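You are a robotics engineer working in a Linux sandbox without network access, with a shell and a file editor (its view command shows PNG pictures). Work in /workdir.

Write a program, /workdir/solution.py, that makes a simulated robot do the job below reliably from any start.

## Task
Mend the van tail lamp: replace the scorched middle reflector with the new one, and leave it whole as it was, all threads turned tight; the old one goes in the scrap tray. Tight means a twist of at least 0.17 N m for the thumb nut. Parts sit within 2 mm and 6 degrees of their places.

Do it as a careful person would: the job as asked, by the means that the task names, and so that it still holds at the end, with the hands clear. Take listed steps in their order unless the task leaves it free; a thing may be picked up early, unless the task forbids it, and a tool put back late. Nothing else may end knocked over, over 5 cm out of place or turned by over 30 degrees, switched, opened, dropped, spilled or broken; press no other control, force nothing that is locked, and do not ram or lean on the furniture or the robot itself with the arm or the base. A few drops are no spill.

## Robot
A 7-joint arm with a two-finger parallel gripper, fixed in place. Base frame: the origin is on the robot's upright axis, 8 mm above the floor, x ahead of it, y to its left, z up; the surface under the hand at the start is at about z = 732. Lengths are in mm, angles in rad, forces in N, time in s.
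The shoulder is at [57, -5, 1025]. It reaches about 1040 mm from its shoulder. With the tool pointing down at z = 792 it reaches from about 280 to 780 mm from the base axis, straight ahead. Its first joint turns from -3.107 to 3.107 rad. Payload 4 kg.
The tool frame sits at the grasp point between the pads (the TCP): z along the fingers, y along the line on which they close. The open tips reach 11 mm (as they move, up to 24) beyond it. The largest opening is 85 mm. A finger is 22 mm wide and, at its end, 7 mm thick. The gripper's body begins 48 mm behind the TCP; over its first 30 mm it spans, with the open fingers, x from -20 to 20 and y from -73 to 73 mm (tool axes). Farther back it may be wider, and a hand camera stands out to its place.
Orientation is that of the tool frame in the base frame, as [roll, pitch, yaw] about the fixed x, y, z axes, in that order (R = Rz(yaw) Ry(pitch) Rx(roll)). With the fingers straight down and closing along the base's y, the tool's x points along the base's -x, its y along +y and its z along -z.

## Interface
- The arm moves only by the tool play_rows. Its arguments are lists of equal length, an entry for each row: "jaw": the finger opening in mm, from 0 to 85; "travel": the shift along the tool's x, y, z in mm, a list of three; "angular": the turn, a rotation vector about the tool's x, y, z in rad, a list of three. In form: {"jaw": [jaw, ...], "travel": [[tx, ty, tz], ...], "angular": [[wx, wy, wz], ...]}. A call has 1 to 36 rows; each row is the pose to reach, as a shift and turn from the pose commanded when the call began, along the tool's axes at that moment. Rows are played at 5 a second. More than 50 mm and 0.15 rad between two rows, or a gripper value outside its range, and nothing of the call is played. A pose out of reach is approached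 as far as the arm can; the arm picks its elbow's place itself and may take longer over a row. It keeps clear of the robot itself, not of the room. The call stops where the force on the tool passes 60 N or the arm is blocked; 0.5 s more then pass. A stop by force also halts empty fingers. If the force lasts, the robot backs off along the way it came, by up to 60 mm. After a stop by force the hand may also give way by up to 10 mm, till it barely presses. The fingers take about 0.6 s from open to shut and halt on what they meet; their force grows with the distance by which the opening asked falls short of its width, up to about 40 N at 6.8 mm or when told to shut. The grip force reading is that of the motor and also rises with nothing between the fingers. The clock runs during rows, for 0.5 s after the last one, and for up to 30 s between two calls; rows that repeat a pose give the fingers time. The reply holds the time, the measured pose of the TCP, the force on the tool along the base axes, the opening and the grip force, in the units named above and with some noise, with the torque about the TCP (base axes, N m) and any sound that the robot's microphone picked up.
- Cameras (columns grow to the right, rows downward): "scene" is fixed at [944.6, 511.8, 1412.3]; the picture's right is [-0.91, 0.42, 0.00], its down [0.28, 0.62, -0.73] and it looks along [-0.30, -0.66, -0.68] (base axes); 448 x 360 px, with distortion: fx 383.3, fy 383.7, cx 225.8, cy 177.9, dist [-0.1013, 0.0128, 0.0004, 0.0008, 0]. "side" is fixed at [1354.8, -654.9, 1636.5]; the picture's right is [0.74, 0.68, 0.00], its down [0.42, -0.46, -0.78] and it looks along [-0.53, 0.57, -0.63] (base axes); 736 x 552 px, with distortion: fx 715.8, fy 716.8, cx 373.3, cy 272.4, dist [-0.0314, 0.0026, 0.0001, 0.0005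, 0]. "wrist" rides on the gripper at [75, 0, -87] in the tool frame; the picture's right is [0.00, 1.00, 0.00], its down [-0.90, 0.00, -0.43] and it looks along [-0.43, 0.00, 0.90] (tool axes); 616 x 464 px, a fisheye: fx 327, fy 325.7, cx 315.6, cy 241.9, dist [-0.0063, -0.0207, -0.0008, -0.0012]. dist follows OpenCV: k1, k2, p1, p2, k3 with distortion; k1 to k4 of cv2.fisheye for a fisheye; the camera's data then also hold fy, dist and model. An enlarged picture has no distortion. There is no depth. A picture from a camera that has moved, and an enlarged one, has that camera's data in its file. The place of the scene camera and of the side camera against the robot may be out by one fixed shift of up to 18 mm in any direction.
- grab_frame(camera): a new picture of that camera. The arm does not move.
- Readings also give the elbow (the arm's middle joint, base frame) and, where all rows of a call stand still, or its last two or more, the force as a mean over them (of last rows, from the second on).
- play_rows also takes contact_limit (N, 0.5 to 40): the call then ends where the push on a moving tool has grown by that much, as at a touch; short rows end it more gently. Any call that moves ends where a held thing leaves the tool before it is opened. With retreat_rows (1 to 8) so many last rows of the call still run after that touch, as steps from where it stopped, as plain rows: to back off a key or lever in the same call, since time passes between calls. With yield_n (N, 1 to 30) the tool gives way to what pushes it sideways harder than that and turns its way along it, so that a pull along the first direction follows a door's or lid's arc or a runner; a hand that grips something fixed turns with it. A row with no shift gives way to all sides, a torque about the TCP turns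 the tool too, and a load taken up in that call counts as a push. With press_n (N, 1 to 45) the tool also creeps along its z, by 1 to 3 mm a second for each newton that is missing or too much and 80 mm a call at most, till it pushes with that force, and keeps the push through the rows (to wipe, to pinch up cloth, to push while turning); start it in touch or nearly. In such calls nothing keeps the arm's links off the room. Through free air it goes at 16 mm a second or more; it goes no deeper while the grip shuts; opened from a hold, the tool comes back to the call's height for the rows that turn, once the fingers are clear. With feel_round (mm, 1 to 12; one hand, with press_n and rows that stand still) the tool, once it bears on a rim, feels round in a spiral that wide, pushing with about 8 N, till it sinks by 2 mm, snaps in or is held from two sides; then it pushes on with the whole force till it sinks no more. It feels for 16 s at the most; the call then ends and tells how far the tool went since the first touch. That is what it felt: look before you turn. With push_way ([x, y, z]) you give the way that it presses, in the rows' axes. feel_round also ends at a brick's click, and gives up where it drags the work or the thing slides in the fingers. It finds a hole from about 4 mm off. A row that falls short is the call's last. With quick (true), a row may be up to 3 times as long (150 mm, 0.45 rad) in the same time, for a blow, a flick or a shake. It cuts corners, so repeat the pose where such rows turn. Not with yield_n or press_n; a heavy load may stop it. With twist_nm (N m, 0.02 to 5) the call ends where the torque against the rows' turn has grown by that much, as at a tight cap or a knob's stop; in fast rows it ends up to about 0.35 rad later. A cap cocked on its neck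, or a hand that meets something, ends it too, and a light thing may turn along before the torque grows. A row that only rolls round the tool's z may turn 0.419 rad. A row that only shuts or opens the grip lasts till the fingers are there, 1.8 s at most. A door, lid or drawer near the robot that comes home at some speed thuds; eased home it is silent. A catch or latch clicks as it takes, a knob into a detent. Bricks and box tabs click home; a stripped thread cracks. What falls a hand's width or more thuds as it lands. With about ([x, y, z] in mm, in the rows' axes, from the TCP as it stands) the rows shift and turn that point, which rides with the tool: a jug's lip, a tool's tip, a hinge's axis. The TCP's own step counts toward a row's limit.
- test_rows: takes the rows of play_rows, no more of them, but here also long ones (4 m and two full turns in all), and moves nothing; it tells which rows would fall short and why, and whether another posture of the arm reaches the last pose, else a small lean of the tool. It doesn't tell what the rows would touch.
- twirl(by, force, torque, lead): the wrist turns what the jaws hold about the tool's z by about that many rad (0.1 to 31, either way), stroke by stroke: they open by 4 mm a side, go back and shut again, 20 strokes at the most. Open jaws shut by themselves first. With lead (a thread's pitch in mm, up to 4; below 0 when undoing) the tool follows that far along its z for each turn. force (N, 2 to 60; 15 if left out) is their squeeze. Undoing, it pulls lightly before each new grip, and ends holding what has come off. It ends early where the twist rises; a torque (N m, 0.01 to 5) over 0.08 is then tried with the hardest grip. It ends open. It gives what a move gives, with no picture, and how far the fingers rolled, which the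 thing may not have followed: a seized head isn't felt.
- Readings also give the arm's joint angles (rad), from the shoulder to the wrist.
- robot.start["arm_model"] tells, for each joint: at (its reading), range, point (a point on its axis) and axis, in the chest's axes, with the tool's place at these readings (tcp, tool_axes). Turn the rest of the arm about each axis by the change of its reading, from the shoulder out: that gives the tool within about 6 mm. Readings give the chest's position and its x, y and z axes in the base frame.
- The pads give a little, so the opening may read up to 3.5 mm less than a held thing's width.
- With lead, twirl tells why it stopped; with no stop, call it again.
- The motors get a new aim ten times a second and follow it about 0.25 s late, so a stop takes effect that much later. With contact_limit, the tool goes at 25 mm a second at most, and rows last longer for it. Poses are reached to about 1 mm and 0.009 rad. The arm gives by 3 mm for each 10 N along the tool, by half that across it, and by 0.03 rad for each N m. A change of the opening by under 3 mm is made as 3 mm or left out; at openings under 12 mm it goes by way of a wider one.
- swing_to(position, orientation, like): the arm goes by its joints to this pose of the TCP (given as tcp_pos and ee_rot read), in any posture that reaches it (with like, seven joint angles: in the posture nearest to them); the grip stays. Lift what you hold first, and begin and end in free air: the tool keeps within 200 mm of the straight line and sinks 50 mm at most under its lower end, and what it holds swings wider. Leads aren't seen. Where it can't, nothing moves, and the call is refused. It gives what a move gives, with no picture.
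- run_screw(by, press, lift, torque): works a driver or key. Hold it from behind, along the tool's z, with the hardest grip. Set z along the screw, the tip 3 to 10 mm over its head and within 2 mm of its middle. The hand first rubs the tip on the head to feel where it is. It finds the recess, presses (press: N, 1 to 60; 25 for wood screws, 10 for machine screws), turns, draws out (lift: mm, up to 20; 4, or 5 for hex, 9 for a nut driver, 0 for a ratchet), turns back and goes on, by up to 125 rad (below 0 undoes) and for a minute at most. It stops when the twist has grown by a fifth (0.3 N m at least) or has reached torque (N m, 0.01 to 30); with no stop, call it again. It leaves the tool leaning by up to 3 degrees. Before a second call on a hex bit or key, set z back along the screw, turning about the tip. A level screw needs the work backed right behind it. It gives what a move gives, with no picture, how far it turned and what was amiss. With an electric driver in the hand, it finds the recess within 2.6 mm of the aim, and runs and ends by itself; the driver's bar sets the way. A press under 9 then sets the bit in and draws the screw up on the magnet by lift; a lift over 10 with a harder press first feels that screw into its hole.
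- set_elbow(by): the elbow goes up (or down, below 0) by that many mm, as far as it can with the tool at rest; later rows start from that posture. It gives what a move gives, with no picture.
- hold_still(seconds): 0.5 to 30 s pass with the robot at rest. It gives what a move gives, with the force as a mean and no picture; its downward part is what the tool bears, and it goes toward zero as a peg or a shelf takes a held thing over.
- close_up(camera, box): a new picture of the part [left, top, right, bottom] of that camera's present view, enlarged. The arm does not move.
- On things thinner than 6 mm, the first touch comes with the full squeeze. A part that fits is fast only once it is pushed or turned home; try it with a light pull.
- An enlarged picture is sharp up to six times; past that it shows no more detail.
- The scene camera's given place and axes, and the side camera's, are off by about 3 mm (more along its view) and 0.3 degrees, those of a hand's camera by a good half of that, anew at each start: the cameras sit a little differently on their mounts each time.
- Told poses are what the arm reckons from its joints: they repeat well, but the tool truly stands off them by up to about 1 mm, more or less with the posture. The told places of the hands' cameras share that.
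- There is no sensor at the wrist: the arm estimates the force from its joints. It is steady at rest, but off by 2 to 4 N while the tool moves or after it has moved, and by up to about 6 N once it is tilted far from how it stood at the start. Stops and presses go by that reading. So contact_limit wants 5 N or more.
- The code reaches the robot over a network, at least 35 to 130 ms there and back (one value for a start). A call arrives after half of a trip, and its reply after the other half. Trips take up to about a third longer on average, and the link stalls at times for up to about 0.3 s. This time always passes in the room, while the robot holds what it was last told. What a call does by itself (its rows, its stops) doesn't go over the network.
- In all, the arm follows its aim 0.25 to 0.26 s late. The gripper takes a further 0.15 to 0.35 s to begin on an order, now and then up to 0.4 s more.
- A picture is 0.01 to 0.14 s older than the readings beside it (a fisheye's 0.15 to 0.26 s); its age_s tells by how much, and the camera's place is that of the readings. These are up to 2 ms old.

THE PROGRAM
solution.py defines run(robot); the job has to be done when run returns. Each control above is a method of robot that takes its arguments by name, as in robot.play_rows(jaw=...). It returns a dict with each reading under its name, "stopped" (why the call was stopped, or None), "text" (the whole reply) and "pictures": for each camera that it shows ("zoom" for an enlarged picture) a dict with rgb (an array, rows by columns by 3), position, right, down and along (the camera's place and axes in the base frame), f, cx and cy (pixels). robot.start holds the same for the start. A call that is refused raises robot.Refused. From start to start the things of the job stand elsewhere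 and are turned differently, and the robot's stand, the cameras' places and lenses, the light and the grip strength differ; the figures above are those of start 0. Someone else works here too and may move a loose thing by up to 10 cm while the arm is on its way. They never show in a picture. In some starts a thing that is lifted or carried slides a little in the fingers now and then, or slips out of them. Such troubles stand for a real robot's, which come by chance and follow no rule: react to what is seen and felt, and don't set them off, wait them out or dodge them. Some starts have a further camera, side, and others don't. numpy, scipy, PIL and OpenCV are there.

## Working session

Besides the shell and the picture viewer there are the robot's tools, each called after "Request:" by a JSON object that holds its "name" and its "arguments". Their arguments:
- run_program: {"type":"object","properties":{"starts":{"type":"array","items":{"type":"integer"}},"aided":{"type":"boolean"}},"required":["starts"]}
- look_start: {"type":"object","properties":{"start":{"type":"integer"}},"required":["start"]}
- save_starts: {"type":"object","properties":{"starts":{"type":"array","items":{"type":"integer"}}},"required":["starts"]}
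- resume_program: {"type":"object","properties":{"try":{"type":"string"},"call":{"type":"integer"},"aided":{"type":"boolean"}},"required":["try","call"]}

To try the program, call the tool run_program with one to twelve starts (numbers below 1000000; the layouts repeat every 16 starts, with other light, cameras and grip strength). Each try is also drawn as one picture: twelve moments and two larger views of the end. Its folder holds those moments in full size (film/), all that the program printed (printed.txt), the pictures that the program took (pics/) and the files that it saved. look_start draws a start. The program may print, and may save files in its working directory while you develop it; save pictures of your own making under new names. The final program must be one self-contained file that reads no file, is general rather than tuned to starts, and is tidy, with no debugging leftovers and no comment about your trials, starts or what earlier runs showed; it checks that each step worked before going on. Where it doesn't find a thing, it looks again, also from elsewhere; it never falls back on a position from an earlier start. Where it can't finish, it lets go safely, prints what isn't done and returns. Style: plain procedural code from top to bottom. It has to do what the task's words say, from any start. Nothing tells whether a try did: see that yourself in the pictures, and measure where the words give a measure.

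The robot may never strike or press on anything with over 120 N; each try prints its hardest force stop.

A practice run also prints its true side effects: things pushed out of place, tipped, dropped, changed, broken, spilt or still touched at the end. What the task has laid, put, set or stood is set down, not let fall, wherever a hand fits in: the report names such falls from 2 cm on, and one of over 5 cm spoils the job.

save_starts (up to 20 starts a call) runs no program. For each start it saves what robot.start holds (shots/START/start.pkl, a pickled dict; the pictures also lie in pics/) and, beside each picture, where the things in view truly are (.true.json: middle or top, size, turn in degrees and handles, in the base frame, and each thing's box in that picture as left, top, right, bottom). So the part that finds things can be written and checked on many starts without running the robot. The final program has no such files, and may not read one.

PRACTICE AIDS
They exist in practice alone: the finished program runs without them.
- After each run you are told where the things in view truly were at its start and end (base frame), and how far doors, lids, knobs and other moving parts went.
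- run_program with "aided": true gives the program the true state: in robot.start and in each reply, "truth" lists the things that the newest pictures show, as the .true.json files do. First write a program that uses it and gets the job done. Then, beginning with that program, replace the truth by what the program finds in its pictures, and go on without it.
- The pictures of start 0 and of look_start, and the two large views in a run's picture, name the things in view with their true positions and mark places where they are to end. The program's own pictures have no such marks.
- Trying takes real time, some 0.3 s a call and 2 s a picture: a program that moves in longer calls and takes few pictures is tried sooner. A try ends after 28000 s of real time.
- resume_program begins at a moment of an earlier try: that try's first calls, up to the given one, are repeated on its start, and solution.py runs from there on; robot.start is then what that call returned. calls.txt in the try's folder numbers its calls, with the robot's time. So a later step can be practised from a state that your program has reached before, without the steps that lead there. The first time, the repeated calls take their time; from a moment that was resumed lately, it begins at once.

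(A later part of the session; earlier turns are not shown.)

View /tmp/m7022.png

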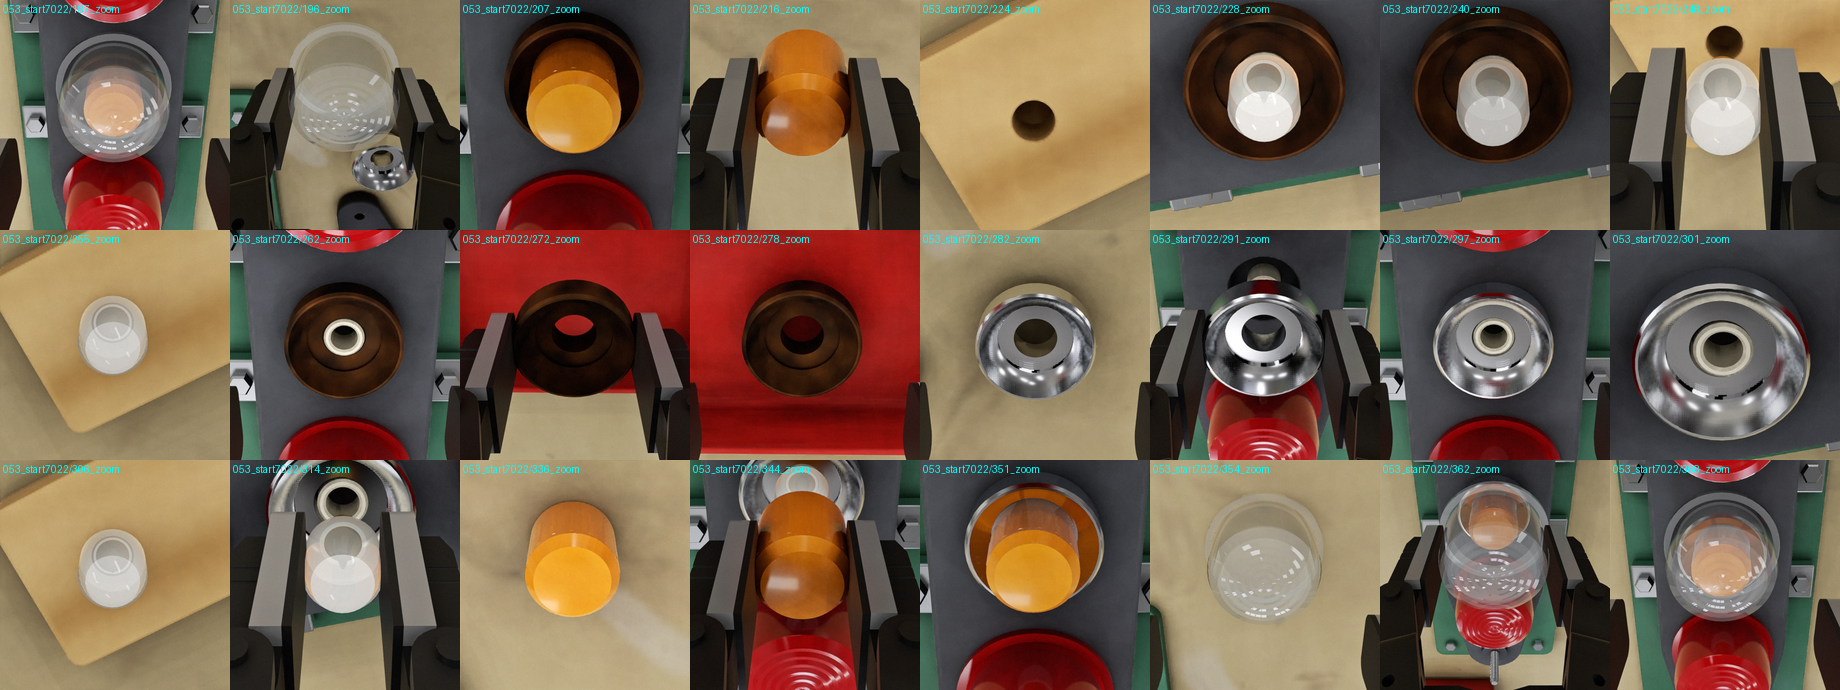

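```bash
cd /workdir && md5sum solution.py runs/052_*/solution.py runs/053_*/solution.py | cut -c1-32 | sort | uniq -c; for d in runs/050_* runs/052_* runs/053_*; do t=$(grep -v "^The lamp is whole again" $d/printed.txt | tr '\n' '|'); [ -n "$t" ] && echo "$d: $t"; done; echo; grep -l "The lamp is whole again" runs/052_*/printed.txt runs/053_*/printed.txt | wc -l; grep -n "#" solution.py | cut -c1-150
```

```text
     23 9fa3c7bb47d8b272eaf5ecef704dddd1
runs/050_start6013: The bezel has to be taken again: the fingers are 48 mm apart.|
runs/050_start6016: The bezel has to be taken again: it slipped out of the fingers.|Stopped, as the arm didn't get where it was sent: out of reach.|Not done: put on (new reflector)|Not done: put bulb in (bulb)|Not done: put on (hood)|Not done: put on (lens)|Not done: put on (bezel)|Not done: put nut on (first nut)|Not done: put nut on (second nut)|
runs/052_start7014: The second nut has to be taken again: it slipped out of the fingers.|The second nut has to be taken again: it slipped out of the fingers.|The second nut has to be taken again: it slipped out of the fingers.|
runs/052_start7021: The new reflector has to be taken again: it doesn't go into its place.|
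runs/053_start7010: The bezel has to be taken again: it slipped out of the fingers.|The second nut has to be taken again: it slipped out of the fingers.|
runs/053_start81234: The second nut has to be taken again: it slipped out of the fingers.|
runs/053_start81246: The first nut has to be taken again: it slipped out of the fingers.|
runs/053_start81247: The first nut has to be taken again: it slipped out of the fingers.|

22
16:# The robot.
28:# Colours, as ranges of log green, log red/green and log blue/green against the bench's.
41:# Width and jaw are the finger openings on and round a part, tips is the height of the
42:# finger tips on it, seat its height in the lamp and entry how deep it slides into that.
43:# Rings are its round edges as (radius, height), and fit is how well they have to match a
44:# picture. Probes are its colours as (radius, height, colour), discs its outline as (along,
45:# across, radius). The profile runs as (radius, height) from its underside round to its top.
107:# ---------------------------------------------------------------- geometry
205:# ----------------------------------------------------------------- cameras
304:# ------------------------------------------------------------------ motion
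472:# -------------------------------------------------------- finding by edges
553:# ------------------------------------------------- the bench and ways over it
750:# ------------------------------------------------------------ finding things
1018:# ------------------------------------------------------------ handling parts
1077:        # The base is hidden; it lies on the line from the top through the neck.
1184:# ----------------------------------------------------- parts that have fallen
1392:            # Held by its ends it can't be turned, but it can be moved to where there is room.
1567:# ----------------------------------------------------------------- the steps
```

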